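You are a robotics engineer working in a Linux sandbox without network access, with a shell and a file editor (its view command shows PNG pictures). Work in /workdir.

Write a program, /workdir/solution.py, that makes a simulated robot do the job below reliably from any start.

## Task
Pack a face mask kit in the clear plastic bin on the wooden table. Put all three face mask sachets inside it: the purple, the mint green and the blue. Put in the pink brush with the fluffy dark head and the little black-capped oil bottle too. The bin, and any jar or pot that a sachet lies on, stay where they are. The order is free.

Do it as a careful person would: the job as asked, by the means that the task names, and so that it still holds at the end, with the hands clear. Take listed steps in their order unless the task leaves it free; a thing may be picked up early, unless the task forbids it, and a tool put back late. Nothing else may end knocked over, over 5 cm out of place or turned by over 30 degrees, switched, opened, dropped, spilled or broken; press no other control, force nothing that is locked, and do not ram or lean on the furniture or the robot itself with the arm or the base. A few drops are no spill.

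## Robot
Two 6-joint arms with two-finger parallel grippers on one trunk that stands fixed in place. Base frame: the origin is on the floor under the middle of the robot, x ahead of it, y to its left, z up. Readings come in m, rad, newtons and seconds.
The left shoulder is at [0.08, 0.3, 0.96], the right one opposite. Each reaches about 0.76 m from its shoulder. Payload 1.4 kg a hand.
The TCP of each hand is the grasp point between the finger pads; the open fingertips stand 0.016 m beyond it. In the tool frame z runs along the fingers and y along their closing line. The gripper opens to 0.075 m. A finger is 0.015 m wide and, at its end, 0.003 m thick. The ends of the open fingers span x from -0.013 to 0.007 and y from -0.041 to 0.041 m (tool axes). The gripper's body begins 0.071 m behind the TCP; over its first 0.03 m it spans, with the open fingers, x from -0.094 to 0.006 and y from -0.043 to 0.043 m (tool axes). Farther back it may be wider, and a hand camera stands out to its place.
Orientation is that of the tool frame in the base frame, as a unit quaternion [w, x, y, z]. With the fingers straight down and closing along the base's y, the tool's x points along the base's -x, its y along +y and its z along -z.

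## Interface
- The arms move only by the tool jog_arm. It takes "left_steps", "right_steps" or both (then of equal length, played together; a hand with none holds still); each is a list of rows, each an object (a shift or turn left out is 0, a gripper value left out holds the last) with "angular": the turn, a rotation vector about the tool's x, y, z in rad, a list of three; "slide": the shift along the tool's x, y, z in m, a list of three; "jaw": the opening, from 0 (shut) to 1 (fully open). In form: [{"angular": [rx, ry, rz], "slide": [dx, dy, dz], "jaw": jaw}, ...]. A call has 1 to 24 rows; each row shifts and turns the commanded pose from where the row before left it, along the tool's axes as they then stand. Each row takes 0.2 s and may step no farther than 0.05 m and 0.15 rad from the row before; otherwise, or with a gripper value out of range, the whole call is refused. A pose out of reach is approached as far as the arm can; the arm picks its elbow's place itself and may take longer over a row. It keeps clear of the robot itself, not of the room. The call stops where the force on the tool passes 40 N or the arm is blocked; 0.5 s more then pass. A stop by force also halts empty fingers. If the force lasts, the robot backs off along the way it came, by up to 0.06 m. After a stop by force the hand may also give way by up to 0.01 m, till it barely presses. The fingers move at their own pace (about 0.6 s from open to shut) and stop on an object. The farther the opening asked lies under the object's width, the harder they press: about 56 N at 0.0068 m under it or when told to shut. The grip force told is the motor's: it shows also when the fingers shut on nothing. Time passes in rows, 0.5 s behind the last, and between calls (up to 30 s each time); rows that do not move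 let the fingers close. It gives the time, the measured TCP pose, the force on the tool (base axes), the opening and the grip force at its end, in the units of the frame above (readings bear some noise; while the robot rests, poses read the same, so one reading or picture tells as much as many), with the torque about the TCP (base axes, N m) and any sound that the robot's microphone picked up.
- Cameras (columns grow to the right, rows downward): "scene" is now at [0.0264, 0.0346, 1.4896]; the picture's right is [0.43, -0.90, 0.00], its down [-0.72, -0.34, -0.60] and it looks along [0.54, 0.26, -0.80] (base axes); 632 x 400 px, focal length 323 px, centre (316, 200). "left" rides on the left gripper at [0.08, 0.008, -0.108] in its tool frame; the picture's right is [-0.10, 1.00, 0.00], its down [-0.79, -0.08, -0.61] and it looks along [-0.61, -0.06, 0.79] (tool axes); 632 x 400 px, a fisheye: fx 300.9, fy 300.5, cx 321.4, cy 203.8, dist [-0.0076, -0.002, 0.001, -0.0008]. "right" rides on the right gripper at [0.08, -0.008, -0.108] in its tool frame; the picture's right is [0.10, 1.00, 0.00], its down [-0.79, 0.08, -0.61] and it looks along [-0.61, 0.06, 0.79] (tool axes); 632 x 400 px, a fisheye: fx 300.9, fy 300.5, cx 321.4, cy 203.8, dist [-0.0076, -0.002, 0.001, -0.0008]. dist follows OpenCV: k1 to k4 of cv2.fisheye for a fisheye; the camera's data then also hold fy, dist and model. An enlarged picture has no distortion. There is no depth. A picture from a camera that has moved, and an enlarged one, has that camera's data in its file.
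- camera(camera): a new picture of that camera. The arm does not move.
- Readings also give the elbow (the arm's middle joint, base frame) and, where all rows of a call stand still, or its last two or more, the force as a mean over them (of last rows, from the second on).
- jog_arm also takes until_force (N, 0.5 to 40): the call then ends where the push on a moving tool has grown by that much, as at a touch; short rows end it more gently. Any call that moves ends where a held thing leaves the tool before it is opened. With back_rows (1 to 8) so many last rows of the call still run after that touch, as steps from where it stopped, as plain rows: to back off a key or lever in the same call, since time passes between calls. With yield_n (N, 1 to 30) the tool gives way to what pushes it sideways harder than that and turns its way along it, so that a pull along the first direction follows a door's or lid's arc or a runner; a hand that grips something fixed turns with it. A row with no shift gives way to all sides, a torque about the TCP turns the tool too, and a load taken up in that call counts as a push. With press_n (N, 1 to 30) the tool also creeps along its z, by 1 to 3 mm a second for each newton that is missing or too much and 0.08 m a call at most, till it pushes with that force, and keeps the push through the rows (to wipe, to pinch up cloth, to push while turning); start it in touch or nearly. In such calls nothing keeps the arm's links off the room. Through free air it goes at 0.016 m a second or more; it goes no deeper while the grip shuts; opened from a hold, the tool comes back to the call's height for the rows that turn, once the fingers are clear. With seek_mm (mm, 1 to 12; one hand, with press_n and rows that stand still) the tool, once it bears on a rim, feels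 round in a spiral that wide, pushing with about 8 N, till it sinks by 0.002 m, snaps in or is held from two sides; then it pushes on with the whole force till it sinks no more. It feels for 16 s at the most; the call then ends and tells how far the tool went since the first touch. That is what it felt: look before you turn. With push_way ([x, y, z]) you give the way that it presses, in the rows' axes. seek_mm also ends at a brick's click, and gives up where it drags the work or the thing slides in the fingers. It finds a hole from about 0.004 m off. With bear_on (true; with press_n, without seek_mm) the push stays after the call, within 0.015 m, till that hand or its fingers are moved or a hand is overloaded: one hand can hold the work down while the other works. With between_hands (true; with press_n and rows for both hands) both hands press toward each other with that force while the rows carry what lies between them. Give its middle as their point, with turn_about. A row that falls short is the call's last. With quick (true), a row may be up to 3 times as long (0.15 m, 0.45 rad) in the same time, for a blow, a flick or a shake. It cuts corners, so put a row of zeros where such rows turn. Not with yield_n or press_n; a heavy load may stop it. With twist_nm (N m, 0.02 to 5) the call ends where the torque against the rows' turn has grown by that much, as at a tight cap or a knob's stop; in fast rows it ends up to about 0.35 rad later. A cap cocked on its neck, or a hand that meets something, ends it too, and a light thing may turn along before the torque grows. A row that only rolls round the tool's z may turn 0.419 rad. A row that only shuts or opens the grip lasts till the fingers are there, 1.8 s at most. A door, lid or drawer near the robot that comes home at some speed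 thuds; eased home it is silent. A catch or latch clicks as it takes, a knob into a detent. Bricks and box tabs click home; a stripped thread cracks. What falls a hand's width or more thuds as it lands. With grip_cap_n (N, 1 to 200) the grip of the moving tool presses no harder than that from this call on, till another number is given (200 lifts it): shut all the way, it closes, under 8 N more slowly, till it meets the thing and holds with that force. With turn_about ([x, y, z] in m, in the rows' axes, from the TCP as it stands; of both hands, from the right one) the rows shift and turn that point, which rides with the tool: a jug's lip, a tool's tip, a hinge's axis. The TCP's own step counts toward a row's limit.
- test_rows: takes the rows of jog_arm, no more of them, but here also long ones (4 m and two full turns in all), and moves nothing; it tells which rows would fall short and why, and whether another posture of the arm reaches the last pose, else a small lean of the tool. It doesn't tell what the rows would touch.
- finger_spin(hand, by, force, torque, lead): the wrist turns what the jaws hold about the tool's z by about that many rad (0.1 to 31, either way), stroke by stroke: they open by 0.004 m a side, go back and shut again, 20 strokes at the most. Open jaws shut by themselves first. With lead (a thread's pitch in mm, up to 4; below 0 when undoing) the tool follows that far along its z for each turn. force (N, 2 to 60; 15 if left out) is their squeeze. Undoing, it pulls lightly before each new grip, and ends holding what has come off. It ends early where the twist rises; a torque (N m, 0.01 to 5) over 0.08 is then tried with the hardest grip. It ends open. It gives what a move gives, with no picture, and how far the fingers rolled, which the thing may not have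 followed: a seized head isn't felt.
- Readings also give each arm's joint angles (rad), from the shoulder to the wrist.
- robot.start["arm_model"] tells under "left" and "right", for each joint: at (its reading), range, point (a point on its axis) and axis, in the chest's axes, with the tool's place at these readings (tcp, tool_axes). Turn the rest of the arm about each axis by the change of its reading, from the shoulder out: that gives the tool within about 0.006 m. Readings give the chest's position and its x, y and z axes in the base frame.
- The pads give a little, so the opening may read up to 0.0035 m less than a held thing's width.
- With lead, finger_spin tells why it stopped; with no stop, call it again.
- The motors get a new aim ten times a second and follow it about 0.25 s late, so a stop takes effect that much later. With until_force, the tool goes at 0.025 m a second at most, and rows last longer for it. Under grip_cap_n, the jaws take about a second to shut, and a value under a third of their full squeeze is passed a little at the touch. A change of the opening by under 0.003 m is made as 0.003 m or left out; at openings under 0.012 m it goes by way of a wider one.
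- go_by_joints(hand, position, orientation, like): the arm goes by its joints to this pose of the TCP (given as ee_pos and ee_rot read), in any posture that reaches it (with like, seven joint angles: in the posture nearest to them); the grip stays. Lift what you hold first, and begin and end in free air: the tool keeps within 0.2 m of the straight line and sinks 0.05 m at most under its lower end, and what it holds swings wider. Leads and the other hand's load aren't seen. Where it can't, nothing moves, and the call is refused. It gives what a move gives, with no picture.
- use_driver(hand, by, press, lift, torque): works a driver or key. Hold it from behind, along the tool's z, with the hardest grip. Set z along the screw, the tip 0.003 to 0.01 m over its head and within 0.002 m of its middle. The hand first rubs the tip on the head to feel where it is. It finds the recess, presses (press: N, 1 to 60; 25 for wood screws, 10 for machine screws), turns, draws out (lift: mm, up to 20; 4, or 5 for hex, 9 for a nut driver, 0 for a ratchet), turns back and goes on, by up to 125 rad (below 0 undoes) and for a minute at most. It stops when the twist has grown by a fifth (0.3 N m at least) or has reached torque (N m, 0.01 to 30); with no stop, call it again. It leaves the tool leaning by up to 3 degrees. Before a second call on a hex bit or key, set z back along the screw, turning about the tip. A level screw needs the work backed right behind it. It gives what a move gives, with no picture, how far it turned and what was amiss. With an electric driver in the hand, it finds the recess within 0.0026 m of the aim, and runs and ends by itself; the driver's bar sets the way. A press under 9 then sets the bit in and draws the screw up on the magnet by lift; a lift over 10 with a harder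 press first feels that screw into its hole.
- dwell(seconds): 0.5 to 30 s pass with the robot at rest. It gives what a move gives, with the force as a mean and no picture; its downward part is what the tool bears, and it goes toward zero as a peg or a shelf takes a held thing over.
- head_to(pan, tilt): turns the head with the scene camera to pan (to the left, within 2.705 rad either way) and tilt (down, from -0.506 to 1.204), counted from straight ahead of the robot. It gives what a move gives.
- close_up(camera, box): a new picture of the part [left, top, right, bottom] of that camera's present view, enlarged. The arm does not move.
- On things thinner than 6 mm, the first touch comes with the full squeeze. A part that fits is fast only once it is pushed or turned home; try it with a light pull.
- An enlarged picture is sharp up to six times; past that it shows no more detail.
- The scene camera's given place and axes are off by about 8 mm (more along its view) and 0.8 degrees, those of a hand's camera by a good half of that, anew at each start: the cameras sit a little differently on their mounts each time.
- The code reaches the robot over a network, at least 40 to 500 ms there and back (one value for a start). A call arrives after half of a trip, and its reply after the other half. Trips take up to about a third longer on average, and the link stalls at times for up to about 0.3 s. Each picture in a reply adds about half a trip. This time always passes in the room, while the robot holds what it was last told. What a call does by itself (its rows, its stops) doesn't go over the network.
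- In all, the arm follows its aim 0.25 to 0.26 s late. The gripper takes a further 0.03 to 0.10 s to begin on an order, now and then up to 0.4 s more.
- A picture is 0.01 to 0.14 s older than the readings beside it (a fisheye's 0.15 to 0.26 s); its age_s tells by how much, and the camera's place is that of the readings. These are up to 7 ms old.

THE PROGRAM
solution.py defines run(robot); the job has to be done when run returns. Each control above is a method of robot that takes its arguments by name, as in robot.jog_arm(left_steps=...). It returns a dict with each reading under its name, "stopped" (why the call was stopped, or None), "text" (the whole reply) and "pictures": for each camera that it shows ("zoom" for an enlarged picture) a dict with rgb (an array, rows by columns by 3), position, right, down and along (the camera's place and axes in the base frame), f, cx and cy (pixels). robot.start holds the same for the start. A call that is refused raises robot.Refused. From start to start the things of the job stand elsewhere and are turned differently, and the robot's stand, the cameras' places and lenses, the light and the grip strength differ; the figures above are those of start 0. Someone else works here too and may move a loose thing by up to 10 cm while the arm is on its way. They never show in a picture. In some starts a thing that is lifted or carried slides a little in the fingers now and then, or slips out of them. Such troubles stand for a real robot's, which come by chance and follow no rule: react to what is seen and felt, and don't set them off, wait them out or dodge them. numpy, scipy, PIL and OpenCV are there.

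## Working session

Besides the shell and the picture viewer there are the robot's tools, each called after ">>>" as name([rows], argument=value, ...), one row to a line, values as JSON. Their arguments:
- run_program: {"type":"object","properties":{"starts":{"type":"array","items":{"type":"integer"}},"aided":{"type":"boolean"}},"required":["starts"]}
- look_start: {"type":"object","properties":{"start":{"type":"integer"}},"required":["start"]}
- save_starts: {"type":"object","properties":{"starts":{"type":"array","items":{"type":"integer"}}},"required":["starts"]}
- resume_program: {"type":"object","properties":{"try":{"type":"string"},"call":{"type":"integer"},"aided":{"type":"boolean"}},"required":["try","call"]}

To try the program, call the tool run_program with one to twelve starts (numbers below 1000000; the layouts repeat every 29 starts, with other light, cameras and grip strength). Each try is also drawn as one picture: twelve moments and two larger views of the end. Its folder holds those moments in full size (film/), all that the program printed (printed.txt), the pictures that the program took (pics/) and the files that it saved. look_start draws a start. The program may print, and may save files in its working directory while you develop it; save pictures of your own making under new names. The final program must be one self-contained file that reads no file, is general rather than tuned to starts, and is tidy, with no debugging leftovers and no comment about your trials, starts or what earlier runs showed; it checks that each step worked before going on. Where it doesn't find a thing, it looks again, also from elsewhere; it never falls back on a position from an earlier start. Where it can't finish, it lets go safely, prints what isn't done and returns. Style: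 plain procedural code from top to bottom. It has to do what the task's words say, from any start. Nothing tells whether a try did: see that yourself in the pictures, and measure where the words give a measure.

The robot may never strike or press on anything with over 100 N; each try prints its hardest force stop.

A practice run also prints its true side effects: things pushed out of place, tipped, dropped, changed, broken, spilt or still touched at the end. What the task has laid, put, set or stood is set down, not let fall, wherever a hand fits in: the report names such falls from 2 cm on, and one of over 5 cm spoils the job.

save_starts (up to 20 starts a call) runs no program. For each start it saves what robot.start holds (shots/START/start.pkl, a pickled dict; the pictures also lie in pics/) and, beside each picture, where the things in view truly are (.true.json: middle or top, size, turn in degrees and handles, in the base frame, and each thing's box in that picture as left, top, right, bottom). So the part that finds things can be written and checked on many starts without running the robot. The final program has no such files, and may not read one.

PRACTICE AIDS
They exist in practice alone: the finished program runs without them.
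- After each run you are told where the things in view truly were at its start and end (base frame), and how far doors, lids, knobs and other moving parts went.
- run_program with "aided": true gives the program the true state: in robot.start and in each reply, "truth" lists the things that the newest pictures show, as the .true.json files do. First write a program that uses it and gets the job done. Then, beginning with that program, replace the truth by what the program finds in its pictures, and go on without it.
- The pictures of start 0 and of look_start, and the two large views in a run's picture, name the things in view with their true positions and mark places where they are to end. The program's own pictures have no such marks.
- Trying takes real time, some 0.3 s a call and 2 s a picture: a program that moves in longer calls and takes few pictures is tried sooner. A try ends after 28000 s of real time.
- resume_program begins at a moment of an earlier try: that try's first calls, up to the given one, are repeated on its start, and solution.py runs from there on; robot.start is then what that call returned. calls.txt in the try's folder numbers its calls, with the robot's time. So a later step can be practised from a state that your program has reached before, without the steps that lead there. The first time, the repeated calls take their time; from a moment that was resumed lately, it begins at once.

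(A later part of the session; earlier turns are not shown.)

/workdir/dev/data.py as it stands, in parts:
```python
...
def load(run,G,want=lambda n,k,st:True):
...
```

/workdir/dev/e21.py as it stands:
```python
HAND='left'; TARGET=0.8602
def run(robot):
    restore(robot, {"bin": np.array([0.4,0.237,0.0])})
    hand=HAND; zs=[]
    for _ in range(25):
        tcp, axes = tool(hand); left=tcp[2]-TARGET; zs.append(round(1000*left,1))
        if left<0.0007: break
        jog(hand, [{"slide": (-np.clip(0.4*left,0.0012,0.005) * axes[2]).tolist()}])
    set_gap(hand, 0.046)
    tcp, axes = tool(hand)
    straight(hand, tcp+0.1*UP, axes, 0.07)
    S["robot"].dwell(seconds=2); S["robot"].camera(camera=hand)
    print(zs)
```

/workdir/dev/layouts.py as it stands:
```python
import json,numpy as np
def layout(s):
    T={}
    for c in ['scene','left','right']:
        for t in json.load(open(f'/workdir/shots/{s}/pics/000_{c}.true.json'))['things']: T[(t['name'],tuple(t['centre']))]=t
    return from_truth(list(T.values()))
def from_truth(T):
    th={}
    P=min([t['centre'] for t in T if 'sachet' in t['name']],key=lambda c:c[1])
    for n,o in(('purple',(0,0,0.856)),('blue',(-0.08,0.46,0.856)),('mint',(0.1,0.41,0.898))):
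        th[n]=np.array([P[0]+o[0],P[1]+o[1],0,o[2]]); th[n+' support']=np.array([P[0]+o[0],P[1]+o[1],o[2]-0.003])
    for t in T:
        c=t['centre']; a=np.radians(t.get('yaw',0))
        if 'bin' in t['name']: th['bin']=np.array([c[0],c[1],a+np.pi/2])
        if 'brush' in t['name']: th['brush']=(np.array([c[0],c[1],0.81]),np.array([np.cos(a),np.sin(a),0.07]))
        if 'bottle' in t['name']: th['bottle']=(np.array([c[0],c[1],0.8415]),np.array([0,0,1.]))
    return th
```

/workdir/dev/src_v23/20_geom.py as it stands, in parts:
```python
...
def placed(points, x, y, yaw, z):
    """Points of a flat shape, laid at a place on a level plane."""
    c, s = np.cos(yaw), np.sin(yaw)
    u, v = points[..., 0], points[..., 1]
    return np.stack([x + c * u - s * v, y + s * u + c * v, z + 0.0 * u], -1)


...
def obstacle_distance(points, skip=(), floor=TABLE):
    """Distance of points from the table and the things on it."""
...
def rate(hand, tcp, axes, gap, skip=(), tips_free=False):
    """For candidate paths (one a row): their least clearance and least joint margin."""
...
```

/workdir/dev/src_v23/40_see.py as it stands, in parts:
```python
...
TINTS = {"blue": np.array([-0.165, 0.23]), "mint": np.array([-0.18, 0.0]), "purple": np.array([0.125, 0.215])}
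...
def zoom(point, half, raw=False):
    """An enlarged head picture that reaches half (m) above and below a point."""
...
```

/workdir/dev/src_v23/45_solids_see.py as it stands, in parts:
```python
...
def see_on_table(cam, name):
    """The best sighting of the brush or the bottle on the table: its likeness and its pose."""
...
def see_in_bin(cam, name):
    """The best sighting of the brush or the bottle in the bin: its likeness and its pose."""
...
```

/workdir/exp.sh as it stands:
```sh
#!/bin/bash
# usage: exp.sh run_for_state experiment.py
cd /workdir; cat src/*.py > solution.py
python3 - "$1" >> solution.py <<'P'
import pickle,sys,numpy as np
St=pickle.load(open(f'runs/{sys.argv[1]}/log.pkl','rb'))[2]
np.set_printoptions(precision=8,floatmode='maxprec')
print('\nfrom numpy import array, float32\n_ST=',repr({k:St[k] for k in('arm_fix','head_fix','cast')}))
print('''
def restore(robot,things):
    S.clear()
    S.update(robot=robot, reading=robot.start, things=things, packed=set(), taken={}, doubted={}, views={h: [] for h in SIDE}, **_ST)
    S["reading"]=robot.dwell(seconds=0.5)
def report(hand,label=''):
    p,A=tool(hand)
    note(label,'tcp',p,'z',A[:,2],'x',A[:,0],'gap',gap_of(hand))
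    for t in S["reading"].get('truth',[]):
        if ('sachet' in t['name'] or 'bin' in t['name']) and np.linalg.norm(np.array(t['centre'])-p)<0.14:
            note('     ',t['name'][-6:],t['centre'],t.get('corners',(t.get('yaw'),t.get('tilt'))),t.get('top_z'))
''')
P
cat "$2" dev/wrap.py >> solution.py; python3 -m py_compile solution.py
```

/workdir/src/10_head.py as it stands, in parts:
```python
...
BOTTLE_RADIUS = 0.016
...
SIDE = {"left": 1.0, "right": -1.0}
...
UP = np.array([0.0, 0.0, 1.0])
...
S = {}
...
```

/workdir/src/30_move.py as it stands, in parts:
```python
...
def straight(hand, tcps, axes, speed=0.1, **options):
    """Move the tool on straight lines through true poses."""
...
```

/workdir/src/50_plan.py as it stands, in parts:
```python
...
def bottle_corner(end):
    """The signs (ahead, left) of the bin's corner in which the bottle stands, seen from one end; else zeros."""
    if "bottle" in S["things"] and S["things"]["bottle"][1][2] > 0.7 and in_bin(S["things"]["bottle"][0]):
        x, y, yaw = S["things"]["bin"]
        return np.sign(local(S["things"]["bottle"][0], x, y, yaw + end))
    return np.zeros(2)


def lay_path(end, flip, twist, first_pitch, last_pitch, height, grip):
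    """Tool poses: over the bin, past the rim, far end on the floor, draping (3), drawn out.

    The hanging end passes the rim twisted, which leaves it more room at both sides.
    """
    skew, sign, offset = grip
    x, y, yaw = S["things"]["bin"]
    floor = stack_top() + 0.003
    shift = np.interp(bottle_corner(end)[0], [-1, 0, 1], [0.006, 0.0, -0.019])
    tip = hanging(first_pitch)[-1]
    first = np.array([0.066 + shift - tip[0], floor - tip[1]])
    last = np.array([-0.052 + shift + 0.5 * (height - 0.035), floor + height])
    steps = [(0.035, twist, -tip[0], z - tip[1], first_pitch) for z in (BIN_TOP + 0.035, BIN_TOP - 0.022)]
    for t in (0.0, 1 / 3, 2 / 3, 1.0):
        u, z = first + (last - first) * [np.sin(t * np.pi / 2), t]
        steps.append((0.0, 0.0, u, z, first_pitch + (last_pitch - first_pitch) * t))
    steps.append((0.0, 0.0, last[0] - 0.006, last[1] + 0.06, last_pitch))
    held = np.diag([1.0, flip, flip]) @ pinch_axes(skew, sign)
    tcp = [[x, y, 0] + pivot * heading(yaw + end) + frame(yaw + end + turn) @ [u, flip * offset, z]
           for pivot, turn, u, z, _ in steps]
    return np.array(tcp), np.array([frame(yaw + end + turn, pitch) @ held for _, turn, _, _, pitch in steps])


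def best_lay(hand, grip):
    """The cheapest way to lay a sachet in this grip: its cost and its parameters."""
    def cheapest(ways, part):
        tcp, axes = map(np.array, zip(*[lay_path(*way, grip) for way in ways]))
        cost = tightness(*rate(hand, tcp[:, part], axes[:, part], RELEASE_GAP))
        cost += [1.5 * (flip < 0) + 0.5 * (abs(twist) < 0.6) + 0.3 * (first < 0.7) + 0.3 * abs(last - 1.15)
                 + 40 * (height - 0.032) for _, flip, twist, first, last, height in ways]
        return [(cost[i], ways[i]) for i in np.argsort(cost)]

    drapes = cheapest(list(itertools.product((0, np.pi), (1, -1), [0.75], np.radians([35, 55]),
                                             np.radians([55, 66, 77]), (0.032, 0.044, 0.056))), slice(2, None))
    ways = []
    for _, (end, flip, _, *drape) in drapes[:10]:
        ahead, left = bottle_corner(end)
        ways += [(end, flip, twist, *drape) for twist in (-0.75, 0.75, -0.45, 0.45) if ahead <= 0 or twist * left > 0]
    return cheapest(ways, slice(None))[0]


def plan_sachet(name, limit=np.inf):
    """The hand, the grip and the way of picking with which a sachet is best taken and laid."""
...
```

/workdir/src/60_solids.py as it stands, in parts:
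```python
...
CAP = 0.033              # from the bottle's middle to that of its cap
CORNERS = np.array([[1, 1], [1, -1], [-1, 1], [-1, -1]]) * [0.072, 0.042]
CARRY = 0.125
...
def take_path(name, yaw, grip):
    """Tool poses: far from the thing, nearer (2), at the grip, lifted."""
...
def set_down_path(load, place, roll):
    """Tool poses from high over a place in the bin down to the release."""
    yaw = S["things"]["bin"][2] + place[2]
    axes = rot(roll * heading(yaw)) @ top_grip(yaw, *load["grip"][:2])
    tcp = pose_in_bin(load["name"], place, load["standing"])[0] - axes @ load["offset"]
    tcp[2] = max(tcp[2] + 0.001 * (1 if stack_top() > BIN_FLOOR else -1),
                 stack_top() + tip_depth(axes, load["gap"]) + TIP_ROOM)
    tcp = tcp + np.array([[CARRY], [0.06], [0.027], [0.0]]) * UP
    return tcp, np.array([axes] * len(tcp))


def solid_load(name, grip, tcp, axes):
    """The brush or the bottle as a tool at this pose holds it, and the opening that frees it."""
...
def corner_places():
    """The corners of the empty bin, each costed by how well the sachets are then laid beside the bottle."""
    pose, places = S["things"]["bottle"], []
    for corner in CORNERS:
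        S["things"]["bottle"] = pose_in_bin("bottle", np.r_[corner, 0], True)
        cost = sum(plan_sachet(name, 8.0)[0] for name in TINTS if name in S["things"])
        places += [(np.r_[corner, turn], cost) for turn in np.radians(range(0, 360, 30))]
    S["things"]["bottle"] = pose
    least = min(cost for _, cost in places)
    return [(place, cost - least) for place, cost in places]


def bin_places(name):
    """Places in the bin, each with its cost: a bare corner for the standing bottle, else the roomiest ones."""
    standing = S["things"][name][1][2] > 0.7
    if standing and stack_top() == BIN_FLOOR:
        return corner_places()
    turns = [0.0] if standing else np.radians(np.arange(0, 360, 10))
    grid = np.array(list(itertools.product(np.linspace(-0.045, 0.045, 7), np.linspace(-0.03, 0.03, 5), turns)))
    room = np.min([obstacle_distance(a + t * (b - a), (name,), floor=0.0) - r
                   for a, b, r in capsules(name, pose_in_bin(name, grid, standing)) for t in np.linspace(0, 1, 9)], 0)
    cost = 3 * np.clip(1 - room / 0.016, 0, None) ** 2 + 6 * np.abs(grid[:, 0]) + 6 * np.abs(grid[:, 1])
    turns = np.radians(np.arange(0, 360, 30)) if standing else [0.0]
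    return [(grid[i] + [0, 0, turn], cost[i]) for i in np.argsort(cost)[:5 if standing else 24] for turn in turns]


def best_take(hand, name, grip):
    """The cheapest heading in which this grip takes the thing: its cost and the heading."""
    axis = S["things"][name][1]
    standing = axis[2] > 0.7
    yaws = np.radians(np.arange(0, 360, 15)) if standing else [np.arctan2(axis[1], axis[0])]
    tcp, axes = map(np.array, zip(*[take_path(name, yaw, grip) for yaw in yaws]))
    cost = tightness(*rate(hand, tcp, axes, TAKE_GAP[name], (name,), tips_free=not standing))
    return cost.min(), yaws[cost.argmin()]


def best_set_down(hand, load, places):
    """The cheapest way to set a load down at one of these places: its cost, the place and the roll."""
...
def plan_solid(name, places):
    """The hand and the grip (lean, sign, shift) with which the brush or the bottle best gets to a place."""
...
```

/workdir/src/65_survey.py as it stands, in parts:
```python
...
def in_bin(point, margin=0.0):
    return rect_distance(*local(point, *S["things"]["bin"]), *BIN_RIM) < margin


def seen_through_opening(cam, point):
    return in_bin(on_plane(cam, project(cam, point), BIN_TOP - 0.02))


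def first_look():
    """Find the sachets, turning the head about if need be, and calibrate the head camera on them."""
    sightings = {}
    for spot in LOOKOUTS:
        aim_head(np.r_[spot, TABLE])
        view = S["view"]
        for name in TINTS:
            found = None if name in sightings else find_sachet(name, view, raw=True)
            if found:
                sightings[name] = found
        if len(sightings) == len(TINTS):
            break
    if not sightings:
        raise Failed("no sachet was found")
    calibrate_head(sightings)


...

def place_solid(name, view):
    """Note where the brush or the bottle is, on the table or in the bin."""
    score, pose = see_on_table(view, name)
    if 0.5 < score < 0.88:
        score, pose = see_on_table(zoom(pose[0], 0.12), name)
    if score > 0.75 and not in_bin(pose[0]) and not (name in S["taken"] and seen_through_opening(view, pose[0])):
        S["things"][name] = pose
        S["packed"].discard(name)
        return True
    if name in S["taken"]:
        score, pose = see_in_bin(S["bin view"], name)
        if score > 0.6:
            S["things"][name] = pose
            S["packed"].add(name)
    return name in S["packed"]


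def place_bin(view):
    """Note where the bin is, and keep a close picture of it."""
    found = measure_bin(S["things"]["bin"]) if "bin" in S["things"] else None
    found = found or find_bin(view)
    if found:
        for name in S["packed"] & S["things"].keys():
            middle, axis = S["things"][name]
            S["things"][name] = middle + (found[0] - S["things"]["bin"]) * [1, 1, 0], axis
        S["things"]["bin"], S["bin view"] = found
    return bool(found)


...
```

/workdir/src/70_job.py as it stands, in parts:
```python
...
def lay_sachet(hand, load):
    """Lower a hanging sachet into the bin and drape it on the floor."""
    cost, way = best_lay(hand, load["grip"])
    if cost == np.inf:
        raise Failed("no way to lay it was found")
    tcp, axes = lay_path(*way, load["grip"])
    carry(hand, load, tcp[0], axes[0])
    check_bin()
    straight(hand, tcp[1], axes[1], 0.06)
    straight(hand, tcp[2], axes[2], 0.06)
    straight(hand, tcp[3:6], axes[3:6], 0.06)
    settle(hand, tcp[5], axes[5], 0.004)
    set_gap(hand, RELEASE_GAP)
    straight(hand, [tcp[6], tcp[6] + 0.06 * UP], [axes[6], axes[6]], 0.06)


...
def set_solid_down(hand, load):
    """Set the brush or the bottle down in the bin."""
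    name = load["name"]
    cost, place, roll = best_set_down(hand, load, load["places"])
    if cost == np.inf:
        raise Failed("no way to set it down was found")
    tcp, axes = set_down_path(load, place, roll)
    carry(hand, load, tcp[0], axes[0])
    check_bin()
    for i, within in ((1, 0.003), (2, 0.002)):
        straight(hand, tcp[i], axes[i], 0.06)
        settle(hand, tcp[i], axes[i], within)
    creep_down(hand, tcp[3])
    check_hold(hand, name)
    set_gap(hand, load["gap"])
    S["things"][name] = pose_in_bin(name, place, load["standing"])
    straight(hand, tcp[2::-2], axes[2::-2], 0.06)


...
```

View /workdir/m.png

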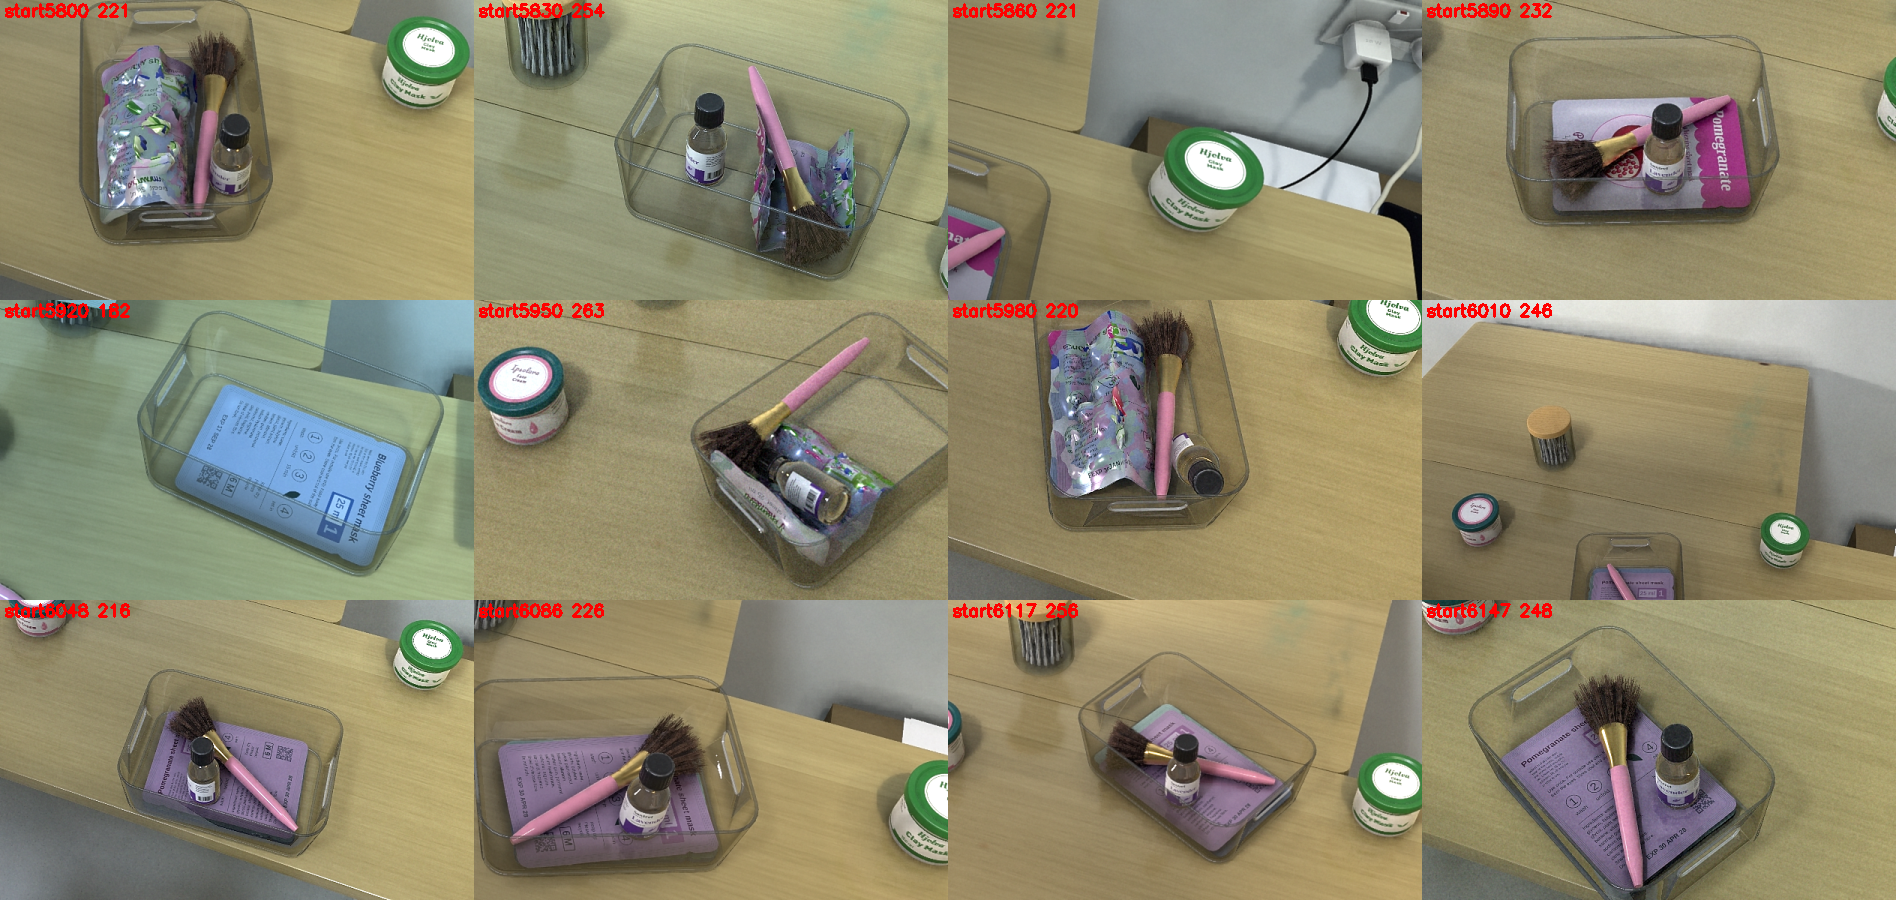

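```bash
cd /workdir && ls runs | sed 's/_start/ /' | awk '{a[$1]=a[$1]" "$2} END{for(k in a) print k":"a[k]}' | sort | tail -12; cat mk21.sh; ls dev; for d in runs/021* runs/022*; do echo == $d; cut -c1-200 $d/log.txt | head -40; done
```

```text
013: 0
014: 0
015: 0
016: 10 11 12 15 19 2 3 4 5 7 8 9
017: 1029 2056 2998 4005
018: 2056
019: 2056
020: 2913 2945 2975 3005 3036 3066 3096 3126 3156 3186 3217 3247
021: 3247
022: 3247
023: 5800 5830 5860 5890 5920 5950 5980 6010 6048 6086 6117 6147
024: 8700 8701 8704 8719
#!/bin/bash
(echo "HAND='$2'; TARGET=$3"; cat dev/e21.tpl) > dev/e21.py; ./exp.sh $1 dev/e21.py
base.py
data.py
e1.py
e2.py
e20.py
e20.tpl
e21.py
e21.tpl
e3.py
e3.tmpl
layouts.py
old_solids_see.py
src_v16
src_v19
src_v23
vis0.py
wrap.py
== runs/021_start3247
cpu 0.1359 fix {left:[-0.0038  0.0101 -0.0028 -0.0653 -0.0223  0.0931 -0.0108  0.0092  0.0081 -0.0036 -0.0026 -0.0072 -0.02    0.0048  0.0053], right:[-0.0086 -0.0033  0.0088 -0.0184 -0.0217 -0.0173  
== runs/022_start3247
cpu 0.07596 fix {left:[-0.0038  0.0101 -0.0028 -0.0653 -0.0223  0.0931 -0.0108  0.0092  0.0081 -0.0036 -0.0026 -0.0072 -0.02    0.0048  0.0053], right:[-0.0086 -0.0033  0.0088 -0.0184 -0.0217 -0.0173 
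```

```bash
cd /workdir && cat dev/e20.tpl dev/e21.tpl; for d in runs/021* runs/022*; do echo == $d; cut -c1-220 $d/printed.txt | head -60; done
```

```text
def truth(key):
    return [t for t in S["reading"].get('truth',[]) if key in t['name']]
def show(hand,label):
    b=truth('bottle'); 
    print(label,'tcp %.1f'%((tool(hand)[0][2]-0.803)*1e3),'gap %.1f'%(gap_of(hand)*1e3),'F %.1f'%S['reading'][hand+'_grip_force'],'bottle',b and (round((b[0]['centre'][2]-0.803)*1e3),b[0].get('tilt')),'tops',[round((t.get('top_z',0)-0.803)*1e3) for t in truth('sachet')])
def run(robot):
    restore(robot,{})
    hand=min(SIDE,key=lambda h:tool(h)[0][2])
    show(hand,'start')
    if SQUEEZE: jog(hand,[{},{}],grip_cap_n=SQUEEZE); show(hand,'eased')
    for _ in range(25):
        z=(truth('bottle')[0]['centre'][2]-0.803)*1e3
        if z<=TARGET+0.5 or _*1.5>26: break
        a=tool(hand)[1]; jog(hand,[{'slide':(a.T@(-UP*0.0015)).tolist()}]); show(hand,'step')
    set_gap(hand,0.04); show(hand,'open')
    S['reading']=robot.dwell(seconds=1.5); show(hand,'wait')
    set_gap(hand,0.046); p,a=tool(hand); straight(hand,p+0.1*UP,a,0.07); show(hand,'up')
def run(robot):
    restore(robot, {"bin": np.array([0.4,0.237,0.0])})
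    hand=HAND; zs=[]
    for _ in range(25):
        tcp, axes = tool(hand); left=tcp[2]-TARGET; zs.append(round(1000*left,1))
        if left<0.0007: break
        jog(hand, [{"slide": (-np.clip(0.4*left,0.0012,0.005) * axes[2]).tolist()}])
    set_gap(hand, 0.046)
    tcp, axes = tool(hand)
    straight(hand, tcp+0.1*UP, axes, 0.07)
    S["robot"].dwell(seconds=2); S["robot"].camera(camera=hand)
    print(zs)
== runs/021_start3247
[np.float64(9.9), np.float64(6.2), np.float64(4.4), np.float64(2.8), np.float64(2.0), np.float64(1.1), np.float64(-0.2)]
== runs/022_start3247
[np.float64(12.7), np.float64(8.5), np.float64(4.9), np.float64(4.2), np.float64(2.1), np.float64(1.2), np.float64(-0.0)]
```

```bash
cd /workdir && cat > t31.py <<'E'
import sys,pickle,numpy as np,glob,re
G={}; exec(''.join(open(f).read() for f in sorted(glob.glob('src/*.py'))),G); S=G['S']
np.set_printoptions(precision=0,suppress=True,linewidth=200)
for run in sys.argv[1:]:
    T0,L,St=pickle.load(open(f'runs/{run}/log.pkl','rb')); S.update(St); print(run)
    bins=[(int(m[1]),np.array(m[2].split(),float)) for m in re.finditer(r"#(\d+) search_bin \[\] \(\[([^\]]*)\]",open(f'runs/{run}/log.txt').read())]
    for n,k,st,r in L:
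        if ('lay_sachet' in st or 'set_solid' in st or 'creep' in st) and k=='jog_arm':
            b=[p for m,p in bins if m<n][-1]
            S['reading']=r; h='left' if np.abs(G['joints']('left')-G['PARK']['left']).max()>0.2 else 'right'
            p,A=G['tool'](h); u,v=G['local'](p,*b); gap=r[h+'_finger_gap']
            R=G['frame'](b[2])
            if 'lay' in st or 'set_gap' in st: print(n,st.split('>')[-3],h[0],'uvz',np.array([u,v,p[2]-0.803])*1000,'tip %.0f'%(1000*(p[2]-0.803-G['tip_depth'](A,gap))),'z',R.T@A[:,2]*100,'x',R.T@A[:,0]*100,'gap %.1f'%(1000*gap),np.array(r[h+'_contact_force']),'bin',b*[1000,1000,57.3])
E
python3 t31.py 024_start8700 024_start8704 024_start8719 | cut -c1-170
```

```text
024_start8700
92 set_solid_down l uvz [-72.  42.  71.] tip 53 z [ 51.  -1. -86.] x [-86.   0. -51.] gap 34.1 [-1. -1.  2.] bin [470. 165.  22.]
107 swing l uvz [  2.  34. 248.] tip 231 z [ 24. -56. -79.] x [ 77.  61. -20.] gap 1.8 [-3.  2. -4.] bin [470. 165.  21.]
111 straight l uvz [  1.  32. 184.] tip 168 z [ 23. -56. -79.] x [ 77.  61. -21.] gap 1.8 [-0. -1.  3.] bin [470. 165.  21.]
112 straight l uvz [ 25.   1. 134.] tip 118 z [ 55. -26. -80.] x [ 15.  96. -22.] gap 1.8 [-6.  4. -2.] bin [470. 165.  21.]
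113 straight l uvz [-46.  -1.  37.] tip 20 z [ 23. -25. -94.] x [  6.  97. -24.] gap 1.8 [-5.  1.  0.] bin [470. 165.  21.]
114 lay_sachet l uvz [-46.  -1.  37.] tip 18 z [ 23. -25. -94.] x [  6.  97. -24.] gap 15.9 [-3.  1.  0.] bin [470. 165.  21.]
115 straight l uvz [-53.   1. 144.] tip 125 z [ 20. -24. -95.] x [  5.  97. -24.] gap 15.9 [-3.  2. -4.] bin [470. 165.  21.]
128 swing l uvz [  1.  28. 244.] tip 229 z [ 43. -40. -81.] x [69. 73.  1.] gap 1.8 [ 5. -2.  0.] bin [470. 166.  21.]
132 straight l uvz [  0.  33. 190.] tip 175 z [ 42. -40. -82.] x [68. 73. -1.] gap 1.8 [-1. -1.  3.] bin [470. 166.  21.]
133 straight l uvz [ 27.   1. 138.] tip 123 z [ 57.  -2. -82.] x [  1. 100.  -1.] gap 1.8 [-6.  4. -2.] bin [470. 166.  21.]
134 straight l uvz [-42.  -0.  50.] tip 34 z [ 23.   0. -97.] x [ -0. 100.  -0.] gap 1.8 [-3.  1.  3.] bin [470. 166.  21.]
135 lay_sachet l uvz [-43.  -0.  50.] tip 32 z [ 23.  -0. -97.] x [ -0. 100.  -0.] gap 15.9 [-4.  2.  0.] bin [470. 166.  21.]
136 straight l uvz [-47.   1. 162.] tip 144 z [ 21.   1. -98.] x [ -0. 100.   1.] gap 15.9 [-1. -0. -3.] bin [470. 166.  21.]
150 swing r uvz [ -9. -62. 244.] tip 231 z [ 42.  73. -54.] x [ 81. -57. -14.] gap 1.8 [-1. -2. -0.] bin [445. 155.  22.]
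153 straight r uvz [ -7. -57. 174.] tip 160 z [ 40.  74. -55.] x [ 82. -55. -15.] gap 1.8 [2. 1. 2.] bin [445. 155.  22.]
154 straight r uvz [  1. -13. 130.] tip 117 z [ 79.  27. -55.] x [ 23. -96. -15.] gap 1.8 [-2. -5.  0.] bin [445. 155.  22.]
155 straight r uvz [-43.  -9.  48.] tip 30 z [ 24.  27. -93.] x [  7. -96. -26.] gap 1.8 [ -8. -10.  -1.] bin [445. 155.  22.]
156 straight r uvz [-45. -12.  42.] tip 24 z [ 22.  27. -94.] x [  6. -96. -26.] gap 1.8 [ -9. -10.   3.] bin [445. 155.  22.]
157 lay_sachet r uvz [-42. -13.  43.] tip 24 z [ 23.  27. -93.] x [  6. -96. -26.] gap 15.9 [-4. -4. -0.] bin [445. 155.  22.]
158 straight r uvz [-85. -34.  93.] tip 75 z [  5.  17. -98.] x [  3. -99. -17.] gap 15.9 [-0. -1. -2.] bin [445. 155.  22.]
187 set_solid_down l uvz [-1. -3. 35.] tip 17 z [ 25.  11. -96.] x [-83. -49. -27.] gap 25.2 [ 2. -1.  3.] bin [454. 148.  21.]
024_start8704
93 set_solid_down l uvz [ 71. -43.  75.] tip 58 z [  0. -67. -74.] x [  0.  74. -67.] gap 33.5 [-2.  2.  1.] bin [547.  21.  77.]
107 swing l uvz [ -8.  43. 250.] tip 234 z [ -2. -72. -70.] x [-80.  43. -41.] gap 1.8 [-3.  2. -2.] bin [547.  21.  77.]
110 straight l uvz [-12.  43. 186.] tip 169 z [ -3. -70. -71.] x [-80.  44. -41.] gap 1.8 [-0. -0.  2.] bin [547.  21.  77.]
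111 straight l uvz [-29.  15. 140.] tip 123 z [-50. -50. -70.] x [-28.  87. -41.] gap 1.8 [-7.  2. -1.] bin [547.  21.  77.]
112 straight l uvz [43. 14. 50.] tip 32 z [-20. -50. -84.] x [-11.  87. -48.] gap 1.7 [0. 0. 3.] bin [547.  21.  77.]
113 lay_sachet l uvz [44. 14. 50.] tip 31 z [-20. -50. -85.] x [-11.  87. -48.] gap 15.7 [-1.  1.  1.] bin [547.  21.  77.]
114 straight l uvz [ 47.  16. 150.] tip 131 z [-19. -48. -86.] x [-11.  88. -46.] gap 15.7 [-3.  2. -3.] bin [547.  21.  77.]
128 swing l uvz [-15.  52. 253.] tip 236 z [-22. -59. -78.] x [-77.  59. -23.] gap 2.0 [-0.  1.  0.] bin [547.  21.  77.]
131 straight l uvz [-22.  52. 180.] tip 164 z [-23. -56. -80.] x [-76.  61. -20.] gap 2.0 [ 1.  0. -2.] bin [547.  21.  77.]
132 straight l uvz [-27.  26. 149.] tip 133 z [-55. -28. -79.] x [-15.  96. -23.] gap 2.0 [-8.  3. -2.] bin [547.  21.  77.]
133 straight l uvz [47. 28. 41.] tip 23 z [-23. -26. -94.] x [ -6.  97. -25.] gap 2.0 [1. 0. 2.] bin [547.  21.  77.]
134 lay_sachet l uvz [48. 29. 40.] tip 21 z [-23. -26. -94.] x [ -6.  97. -25.] gap 16.0 [0. 1. 2.] bin [547.  21.  77.]
135 straight l uvz [ 56.  60. 103.] tip 85 z [-19. -10. -98.] x [ -5.  99. -10.] gap 16.0 [-1.  1. -3.] bin [547.  21.  77.]
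149 swing r uvz [ -2.  30. 254.] tip 238 z [ 24. -59. -78.] x [ 77.  60. -22.] gap 2.0 [-6. -4. -3.] bin [547.  21.  78.]
152 straight r uvz [  2.  33. 173.] tip 156 z [ 21. -55. -81.] x [ 76.  61. -22.] gap 2.0 [2. 1. 1.] bin [547.  21.  78.]
153 straight r uvz [  3.   3. 157.] tip 140 z [ 57. -28. -77.] x [ 16.  96. -22.] gap 2.0 [-10.  -3.  -2.] bin [547.  21.  78.]
154 straight r uvz [-58.  -0.  72.] tip 54 z [ 40. -26. -88.] x [ 10.  97. -24.] gap 2.0 [-1. -1.  2.] bin [547.  21.  78.]
155 straight r uvz [-61.  -1.  65.] tip 47 z [ 39. -26. -88.] x [ 10.  97. -24.] gap 2.0 [-3. -1.  2.] bin [547.  21.  78.]
156 lay_sachet r uvz [-62.  -1.  65.] tip 45 z [ 39. -26. -88.] x [ 10.  97. -24.] gap 16.0 [-1.  0.  2.] bin [547.  21.  78.]
157 straight r uvz [-66.   0. 183.] tip 163 z [ 39. -27. -88.] x [ 11.  96. -24.] gap 16.0 [-9. -4. -4.] bin [547.  21.  78.]
191 set_solid_down l uvz [ 2.  6. 33.] tip 12 z [-30. -46. -84.] x [ 82.  32. -47.] gap 25.1 [ 0. -0.  2.] bin [547.  21.  77.]
024_start8719
125 set_solid_down r uvz [71. 40. 75.] tip 57 z [-51.  -2. -86.] x [ 86.  -0. -51.] gap 34.3 [1. 1. 2.] bin [564. -52. 161.]
145 swing r uvz [ -2.  31. 236.] tip 220 z [-22. -56. -80.] x [-76.  61. -22.] gap 1.9 [-3. -1. -3.] bin [563. -52. 161.]
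148 straight r uvz [ -1.  31. 187.] tip 171 z [-23. -57. -79.] x [-77.  61. -21.] gap 1.9 [4. 1. 2.] bin [563. -52. 161.]
149 straight r uvz [-27.   1. 146.] tip 130 z [-56. -28. -78.] x [-16.  96. -22.] gap 1.9 [5. 3. 2.] bin [563. -52. 161.]
150 straight r uvz [49. -3. 37.] tip 20 z [-23. -26. -94.] x [ -6.  97. -25.] gap 1.9 [-11.  -6.  -0.] bin [563. -52. 161.]
151 lay_sachet r uvz [49. -3. 37.] tip 18 z [-23. -26. -94.] x [ -6.  97. -25.] gap 15.9 [-0.  0. -1.] bin [563. -52. 161.]
152 straight r uvz [ 51.   1. 151.] tip 132 z [-21. -25. -94.] x [ -5.  97. -25.] gap 15.9 [4. 2. 1.] bin [563. -52. 161.]
175 swing l uvz [  7. -65. 250.] tip 237 z [-78.  34. -53.] x [ 49.  86. -17.] gap 1.9 [-5.  2. -1.] bin [564. -53. 161.]
185 swing l uvz [  5. -67. 234.] tip 221 z [-76.  34. -55.] x [ 49.  86. -15.] gap 1.9 [3. 0. 2.] bin [564. -53. 161.]
188 straight l uvz [  6. -59. 172.] tip 159 z [-75.  35. -55.] x [ 51.  85. -15.] gap 1.9 [ 5. -1.  2.] bin [564. -53. 161.]
189 straight l uvz [  1. -13. 126.] tip 113 z [-79. -24. -56.] x [-19.  97. -15.] gap 1.9 [-6.  6.  0.] bin [564. -53. 161.]
190 straight l uvz [ 42. -11.  53.] tip 36 z [-40. -26. -88.] x [-11.  96. -24.] gap 1.9 [-9.  7. -0.] bin [564. -53. 161.]
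191 straight l uvz [ 42. -14.  51.] tip 34 z [-39. -26. -88.] x [-11.  97. -23.] gap 1.9 [-7.  5.  0.] bin [564. -53. 161.]
192 lay_sachet l uvz [ 41. -14.  52.] tip 31 z [-39. -25. -89.] x [-10.  97. -23.] gap 16.1 [-3.  1. -1.] bin [564. -53. 161.]
193 straight l uvz [ 62. -21. 124.] tip 104 z [-28. -29. -92.] x [ -7.  96. -28.] gap 16.1 [ 3. -3. -0.] bin [564. -53. 161.]
214 swing r uvz [ -1.  36. 256.] tip 240 z [-25. -57. -78.] x [-77.  61. -20.] gap 1.9 [-3. -2. -2.] bin [564. -53. 161.]
218 straight r uvz [ -0.  31. 181.] tip 164 z [-22. -56. -80.] x [-77.  61. -21.] gap 1.9 [ 2. -0.  0.] bin [564. -53. 161.]
219 straight r uvz [-26.  -1. 151.] tip 134 z [-56. -28. -78.] x [-17.  96. -22.] gap 1.9 [-6. -5. -2.] bin [564. -53. 161.]
220 straight r uvz [47. -3. 45.] tip 28 z [-24. -26. -94.] x [ -6.  97. -25.] gap 1.9 [-1. -0.  1.] bin [564. -53. 161.]
221 straight r uvz [47. -1. 41.] tip 23 z [-22. -26. -94.] x [ -5.  97. -25.] gap 1.9 [-7. -5. -0.] bin [564. -53. 161.]
222 lay_sachet r uvz [47. -1. 42.] tip 23 z [-22. -26. -94.] x [ -5.  97. -25.] gap 15.9 [-4. -2.  1.] bin [564. -53. 161.]
223 straight r uvz [ 50.   2. 162.] tip 143 z [-21. -26. -94.] x [ -6.  97. -25.] gap 15.9 [1. 1. 2.] bin [564. -53. 161.]
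271 set_solid_down l uvz [ -1. -10.  40.] tip 18 z [-73. -12. -67.] x [ 61. -55. -57.] gap 25.0 [-0. -1.  1.] bin [564. -53. 161.]
```

```bash
cd /workdir && grep -h "see_in_bin \['bottle" runs/024_*/log.txt | awk 'NR==1||1' | cut -c1-110 | head -30; python3 - <<'E'
def sub(path, old, new, count=1):
    s=open(path).read()
    assert old in s, (path, old[:60])
    open(path,'w').write(s.replace(old,new,count))
V='src/65_survey.py'
s=open(V).read()
a=s.index('def place_solid'); b=s.index('def place_bin')
s=s[:a]+'''def place_solid(name, view):
    """Note where the brush or the bottle is, on the table or in the bin."""
    score, pose = see_on_table(view, name)
    if 0.5 < score < 0.88:
        score, pose = see_on_table(zoom(pose[0], 0.12), name)
    outside = score > 0.75 and not in_bin(pose[0], 0.06 * (name in S["packed"]))
    if name in S["taken"] and name not in S["packed"]:
        bin_score, bin_pose = see_in_bin(S["bin view"], name)
        if bin_score > (score - 0.15 if outside else 0.6):
            S["things"][name] = bin_pose
            S["packed"].add(name)
            return True
    if outside:
        S["things"][name] = pose
        S["packed"].discard(name)
    return outside or name in S["packed"]


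'''+s[b:]
a=s.index('def seen_through_opening'); b=s.index('def first_look')
s=s[:a]+s[b:]
open(V,'w').write(s)
J='src/70_job.py'
sub(J,'''    S["things"][name] = pose_in_bin(name, place, load["standing"])
''','')
sub(J,'''    straight(hand, [tcp[6], tcp[6] + 0.06 * UP], [axes[6], axes[6]], 0.06)
''','''    straight(hand, tcp[6], axes[6], 0.06)
''')
P='src/50_plan.py'
sub(P,'''    shift = np.interp(bottle_corner(end)[0], [-1, 0, 1], [0.006, 0.0, -0.019])
''','''    ahead, left = bottle_corner(end)
    shift, aside = np.interp(ahead, [-1, 0, 1], [0.014, 0.0, -0.017]), flip * offset - 0.002 * left
''')
sub(P,'@ [u, flip * offset, z]','@ [u, aside, z]')
sub(P,'last[1] + 0.06, last_pitch))','BIN_TOP + 0.04, last_pitch))')
sub(P,'''np.radians([55, 66, 77]), (0.032, 0.044, 0.056))), slice(2, None))''','''np.radians([55, 66, 77]), heights)), slice(2, None))''')
sub(P,'''    drapes = cheapest(''','''    heights = (0.044, 0.056) if bottle_corner(0).any() else (0.032, 0.044, 0.056)
    drapes = cheapest(''')
sub(P,'40 * (height - 0.032)','40 * (height - heights[0])')
O='src/60_solids.py'
sub(O,'* [0.072, 0.042]','* [0.077, 0.043]')
sub(O,'''    tcp = tcp + np.array([[CARRY], [0.06], [0.027], [0.0]]) * UP
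''','''    outward = placed(place[:2], 0, 0, S["things"]["bin"][2], 0)
    tcp = tcp + [rise * UP - inward * outward for rise, inward in ((CARRY, 0.12), (0.06, 0.1), (0.027, 0.03), (0, 0))]
''')
sub(O,'''    """The corners of the empty bin, each costed by how well the sachets are then laid beside the bottle."""''','''    """The bin's corners, each costed by how well the sachets are then laid beside the bottle."""''')
sub(O,'''        cost = sum(plan_sachet(name, 8.0)[0] for name in TINTS if name in S["things"])
''','''        cost = sum(plan_sachet(name, 8.0)[0] for name in TINTS if name in S["things"])
        cost += 8 * (obstacle_distance(S["things"]["bottle"][0] - 0.03 * UP, ("bin", "bottle"), 0.0) < BOTTLE_RADIUS)
''')
s=open(O).read()
a=s.index('def bin_places'); b=s.index('def best_take')
s=s[:a]+'''def bin_places(name):
    """Places in the bin, each with its cost: the corners for the standing bottle, else the roomiest ones."""
    if S["things"][name][1][2] > 0.7:
        return corner_places()
    grid = np.array(list(itertools.product(np.linspace(-0.045, 0.045, 7), np.linspace(-0.03, 0.03, 5),
                                           np.radians(np.arange(0, 360, 10)))))
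    room = np.min([obstacle_distance(a + t * (b - a), (name,), floor=0.0) - r
                   for a, b, r in capsules(name, pose_in_bin(name, grid, False)) for t in np.linspace(0, 1, 9)], 0)
    cost = 3 * np.clip(1 - room / 0.016, 0, None) ** 2 + 6 * np.abs(grid[:, 0]) + 6 * np.abs(grid[:, 1])
    return [(grid[i], cost[i]) for i in np.argsort(cost)[:24]]


'''+s[b:]
open(O,'w').write(s)
E
cat > t29.py <<'E'
import glob,time,sys
for f in sorted(glob.glob('src/*.py')): exec(open(f).read())
exec(open('dev/layouts.py').read())
for s in map(int,sys.argv[1:]):
    S.update(things=layout(s),packed=set(),arm_fix={h:np.zeros(15) for h in SIDE}); o=f'{s:2d}'; t=time.time()
    for n in ['blue','bottle','mint','purple','brush']:
        if n in TINTS:
            c,h,g,pick=plan_sachet(n)
            if h is None: o+=f' | {n} NONE'
            else:
                lc,w=best_lay(h,g); o+=f' | {h[0]} {c:.1f}/{lc:.1f} {"far" if bottle_corner(w[0])[0]>0 else "near"} f{w[1]} h{w[5]*1e3:.0f}'
            del S['things'][n]
        else:
            st=n=='bottle'; places=bin_places(n); c,h,g=plan_solid(n,places)
            if st: o+=' '+str([round(float(c),1) for _,c in places[::12]])
            if h is None: o+=f' | {n} NONE'; continue
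            tc,yaw=best_take(h,n,g); tcp,axes=take_path(n,yaw,g); lc,pl,roll=best_set_down(h,solid_load(n,g,tcp[3],axes[3]),places)
            o+=f' | {h[0]} {c:.1f}/{lc:.1f} lean{np.degrees(g[0]):.0f} sh{g[2]} uv {pl[0]*1e3:.0f},{pl[1]*1e3:.0f} {np.degrees(pl[2]):.0f}'
            S['things'][n]=pose_in_bin(n,pl,st)
        S['packed'].add(n)
    print(o,'%.0fs'%(time.time()-t),flush=True)
E
export OMP_NUM_THREADS=1 OPENBLAS_NUM_THREADS=1
(timeout 560 python3 t29.py 1 13 14 26 27 6 7 8 9 10 > o1.txt 2>&1 &) ; timeout 560 python3 t29.py 0 4 11 12 22 23 24 25 28 > o2.txt 2>&1; sleep 5; cat o1.txt o2.txt
```

```text
#97 see_in_bin ['bottle'] (0.7591, ([0.3874 0.1751 0.8445], [0. 0. 1.]))
#119 see_in_bin ['bottle'] (0.7632, ([0.3877 0.175  0.8445], [0. 0. 1.]))
#139 see_in_bin ['bottle'] (0.6826, ([0.3775 0.1709 0.8481], [0. 0. 1.]))
#162 see_in_bin ['bottle'] (0.6919, ([0.3608 0.1586 0.8517], [0. 0. 1.]))
#192 see_in_bin ['bottle'] (0.8139, ([0.4223 0.1852 0.8298], [-0.9243 -0.3817  0.    ]))
#95 see_in_bin ['bottle'] (0.7604, ([0.5802 0.2203 0.8445], [0. 0. 1.]))
#119 see_in_bin ['bottle'] (0.6912, ([0.6527 0.2309 0.819 ], [-0.5638  0.8259  0.    ]))
#148 see_in_bin ['bottle'] (0.7833, ([0.5831 0.2311 0.8481], [0. 0. 1.]))
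#173 see_in_bin ['bottle'] (0.6834, ([0.5757 0.2259 0.8517], [0. 0. 1.]))
#200 see_in_bin ['bottle'] (0.7799, ([0.5731 0.2243 0.8553], [0. 0. 1.]))
#97 see_in_bin ['bottle'] (0.9318, ([0.6014 0.0786 0.8445], [0. 0. 1.]))
#118 see_in_bin ['bottle'] (0.8117, ([0.6006 0.0788 0.8445], [0. 0. 1.]))
#139 see_in_bin ['bottle'] (0.8662, ([0.6002 0.0873 0.8481], [0. 0. 1.]))
#160 see_in_bin ['bottle'] (0.9385, ([0.5966 0.0861 0.8517], [0. 0. 1.]))
#196 see_in_bin ['bottle'] (0.8652, ([0.5919 0.0863 0.8553], [0. 0. 1.]))
#130 see_in_bin ['bottle'] (0.7781, ([ 0.4791 -0.0677  0.8445], [0. 0. 1.]))
#158 see_in_bin ['bottle'] (0.7697, ([ 0.4806 -0.0679  0.8445], [0. 0. 1.]))
#197 see_in_bin ['bottle'] (0.767, ([ 0.4691 -0.0662  0.8481], [0. 0. 1.]))
#229 see_in_bin ['bottle'] (0.6482, ([ 0.539  -0.0791  0.8262], [-0.9898  0.1424  0.    ]))
#239 see_in_bin ['bottle'] (0.6615, ([ 0.528  -0.0947  0.8298], [-0.7585  0.6517  0.    ]))
#277 see_in_bin ['bottle'] (0.691, ([ 0.4598 -0.0635  0.8553], [0. 0. 1.]))
 1 | l 1.7/0.6 near f1 h44 [2.0, 0.2, 2.4, 0.0] | bottle NONE | l 1.1/0.5 near f1 h44 | r 6.0/4.1 near f-1 h56 | l 2.0/1.7 lean-15 sh0.0 uv 0,-15 160 112s
13 | l 1.7/0.6 near f1 h44 [6.4, 0.9, 0.5, 0.0] | l 3.3/2.2 lean42 sh0.033 uv -77,43 330 | l 0.8/0.1 near f1 h44 | l 1.1/0.0 near f1 h44 | l 2.2/1.5 lean28 sh0.0 uv 0,0 210 89s
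14 | l 1.5/0.6 near f1 h44 [0.0, 1.4, 0.5, 2.5] | bottle NONE | l 1.1/0.5 near f1 h44 | purple NONE | l 2.0/1.6 lean-15 sh0.0 uv 0,15 200 73s
26 | l 1.4/0.7 near f1 h44 [2.1, 1.0, 0.0, 0.4] | l 2.2/1.4 lean30 sh0.033 uv -77,43 330 | l 0.6/0.1 near f1 h44 | l 0.2/0.1 near f1 h44 | l 1.1/1.1 lean0 sh0.0 uv 0,-15 20 36s
 0 | l 0.8/0.5 near f1 h44 [1.8, 0.9, 0.0, 0.6] | l 2.1/1.3 lean30 sh0.033 uv -77,43 330 | l 0.1/0.1 near f1 h44 | l 0.7/0.3 near f1 h44 | l 0.6/0.2 lean15 sh0.0 uv 0,0 30 26s
 4 | l 2.0/0.6 near f1 h44 [0.0, 1.2, 0.0, 2.8] | r 3.2/2.1 lean42 sh0.033 uv 77,43 150 | l 1.0/0.7 far f1 h56 | r 0.4/0.1 near f1 h44 | l 2.1/1.6 lean-15 sh0.0 uv 0,15 340 49s
11 | l 0.7/0.7 near f1 h44 [0.9, 0.6, 0.9, 0.0] | l 2.1/1.3 lean30 sh0.033 uv -77,-43 30 | l 0.1/0.1 near f1 h44 | l 0.2/0.2 near f1 h44 | l 0.8/0.4 lean0 sh0.0 uv 0,0 150 25s
12 | l 2.0/0.5 near f1 h44 [1.5, 0.2, 1.5, 0.0] | r 3.2/2.1 lean42 sh0.033 uv -77,-43 330 | l 0.9/0.5 far f1 h56 | r 0.4/0.1 near f1 h44 | l 1.1/0.7 lean15 sh0.0 uv 0,0 150 50s
22 | l 0.8/0.5 near f1 h44 [2.3, 1.0, 0.0, 1.3] | l 2.1/1.3 lean30 sh0.033 uv -77,43 330 | l 0.1/0.1 near f1 h44 | l 0.1/0.1 near f1 h44 | l 0.9/0.2 lean28 sh0.0 uv 0,0 30 38s
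23 | l 1.2/0.5 near f1 h44 [0.1, 3.9, 1.0, 0.0] | l 2.1/1.3 lean30 sh0.033 uv -77,-43 30 | l 0.3/0.1 near f1 h44 | l 0.9/0.9 near f1 h56 | l 1.1/0.7 lean-15 sh0.0 uv 0,0 150 56s
24 | l 1.3/0.5 near f1 h44 [0.0, 0.2, 0.5, 0.8] | r 2.1/1.3 lean30 sh0.033 uv 77,43 210 | l 0.5/0.2 near f1 h44 | r 0.6/0.5 near f1 h44 | l 0.9/0.5 lean15 sh0.0 uv 0,0 150 25s
25 | l 1.9/0.6 near f1 h44 [1.5, 0.3, 1.8, 0.0] | l 3.5/2.4 lean42 sh0.033 uv 77,-43 210 | l 0.5/0.2 near f1 h44 | r 1.1/0.5 far f1 h56 | l 2.1/1.0 lean40 sh0.0 uv 0,0 200 63s
28 | l 0.8/0.5 near f1 h44 [0.8, 0.0, 0.7, 0.2] | l 2.0/1.4 lean15 sh0.033 uv 77,-43 150 | l 0.4/0.3 near f1 h44 | l 0.1/0.1 near f1 h44 | l 0.6/0.2 lean15 sh0.0 uv 0,0 30 31s
```

```bash
cd /workdir && cat > t32.py <<'E'
import glob,time,sys
for f in sorted(glob.glob('src/*.py')): exec(open(f).read())
exec(open('dev/layouts.py').read())
np.set_printoptions(precision=3,suppress=True,linewidth=200)
for s in map(int,sys.argv[1:]):
    S.update(things=layout(s),packed={'blue'},arm_fix={h:np.zeros(15) for h in SIDE}); del S['things']['blue']; print(s,S['things']['bin'],S['things']['bottle'][0])
    res=[]
    for hand,lean,sign in itertools.product(SIDE,[15,30,42,55,65],(1,-1)):
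        g=(np.radians(lean),sign,CAP); tc,yaw=best_take(hand,'bottle',g); tcp,axes=take_path('bottle',yaw,g); load=solid_load('bottle',g,tcp[3],axes[3])
        for c in CORNERS:
            ways=[np.r_[c,t] for t in np.radians(range(0,360,10))]
            tcp,axes=map(np.array,zip(*[set_down_path(load,p,0) for p in ways]))
            room,margin=rate(hand,tcp,axes,load['gap'],('bottle',)); i=np.argmax(np.minimum(room,margin/10))
            if margin[i]>0.02 and room[i]>0: res.append((-room[i],hand,lean,sign,round(tc,1),c,i*10,round(margin[i],2)))
    for r in sorted(res,key=lambda r:r[0])[:12]: print('  %.1f'%(-1000*r[0]),*r[1:])
E
export OMP_NUM_THREADS=1 OPENBLAS_NUM_THREADS=1; timeout 500 python3 t32.py 1 14 27
```

```text
1 [0.627 0.15  1.518] [ 0.42  -0.009  0.842]
  4.1 left 65 1 0.0 [-0.077 -0.043] 210 0.09
  3.8 left 55 1 0.0 [0.077 0.043] 210 0.49
  3.2 left 55 1 0.0 [-0.077  0.043] 210 0.6
  2.3 left 65 1 0.0 [0.077 0.043] 210 0.53
  2.3 left 65 1 0.0 [-0.077  0.043] 210 0.75
  2.3 right 65 1 0.0 [-0.077  0.043] 320 0.65
  2.2 left 42 1 0.0 [0.077 0.043] 220 0.29
  2.2 right 55 1 0.0 [-0.077  0.043] 320 0.13
  1.6 left 65 1 0.0 [ 0.077 -0.043] 220 0.41
  1.3 left 55 -1 0.0 [0.077 0.043] 200 0.23
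  0.7 left 65 -1 0.0 [0.077 0.043] 200 0.18
  0.7 left 42 1 0.0 [-0.077  0.043] 270 0.38
14 [0.61  0.202 4.573] [0.42  0.014 0.842]
  4.1 left 65 1 0.0 [-0.077  0.043] 150 0.06
  4.1 left 65 1 0.0 [0.077 0.043] 30 0.27
  3.8 left 55 1 0.0 [-0.077 -0.043] 30 0.18
  3.2 left 55 1 0.0 [ 0.077 -0.043] 30 0.7
  2.3 left 65 1 0.0 [ 0.077 -0.043] 30 0.59
  2.3 left 65 1 0.0 [-0.077 -0.043] 150 0.53
  2.3 right 65 1 0.0 [ 0.077 -0.043] 150 0.48
  2.2 left 42 1 0.0 [-0.077 -0.043] 40 0.16
  1.9 left 42 1 0.0 [ 0.077 -0.043] 130 0.29
  0.7 left 30 1 0.0 [ 0.077 -0.043] 90 0.22
  0.7 left 30 1 0.0 [-0.077 -0.043] 90 0.31
  0.7 left 55 -1 0.0 [-0.077 -0.043] 30 0.27
27 [0.589 0.153 4.294] [ 0.42  -0.011  0.842]
  4.2 left 55 -1 0.8 [0.077 0.043] 30 0.05
  4.1 left 65 1 0.0 [-0.077  0.043] 150 0.54
  3.8 right 55 1 0.0 [ 0.077 -0.043] 150 0.58
  3.8 left 55 1 0.0 [ 0.077 -0.043] 150 0.53
  3.6 left 42 1 0.0 [ 0.077 -0.043] 150 0.23
  3.2 left 55 1 0.0 [-0.077 -0.043] 150 0.82
  2.6 right 55 1 0.0 [0.077 0.043] 160 0.03
  2.3 left 65 1 0.0 [0.077 0.043] 150 0.13
  2.3 right 65 1 0.0 [0.077 0.043] 160 0.62
  2.3 right 65 1 0.0 [ 0.077 -0.043] 150 0.92
  2.3 left 65 1 0.0 [ 0.077 -0.043] 150 0.47
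  2.3 left 65 1 0.0 [-0.077 -0.043] 150 0.69
```

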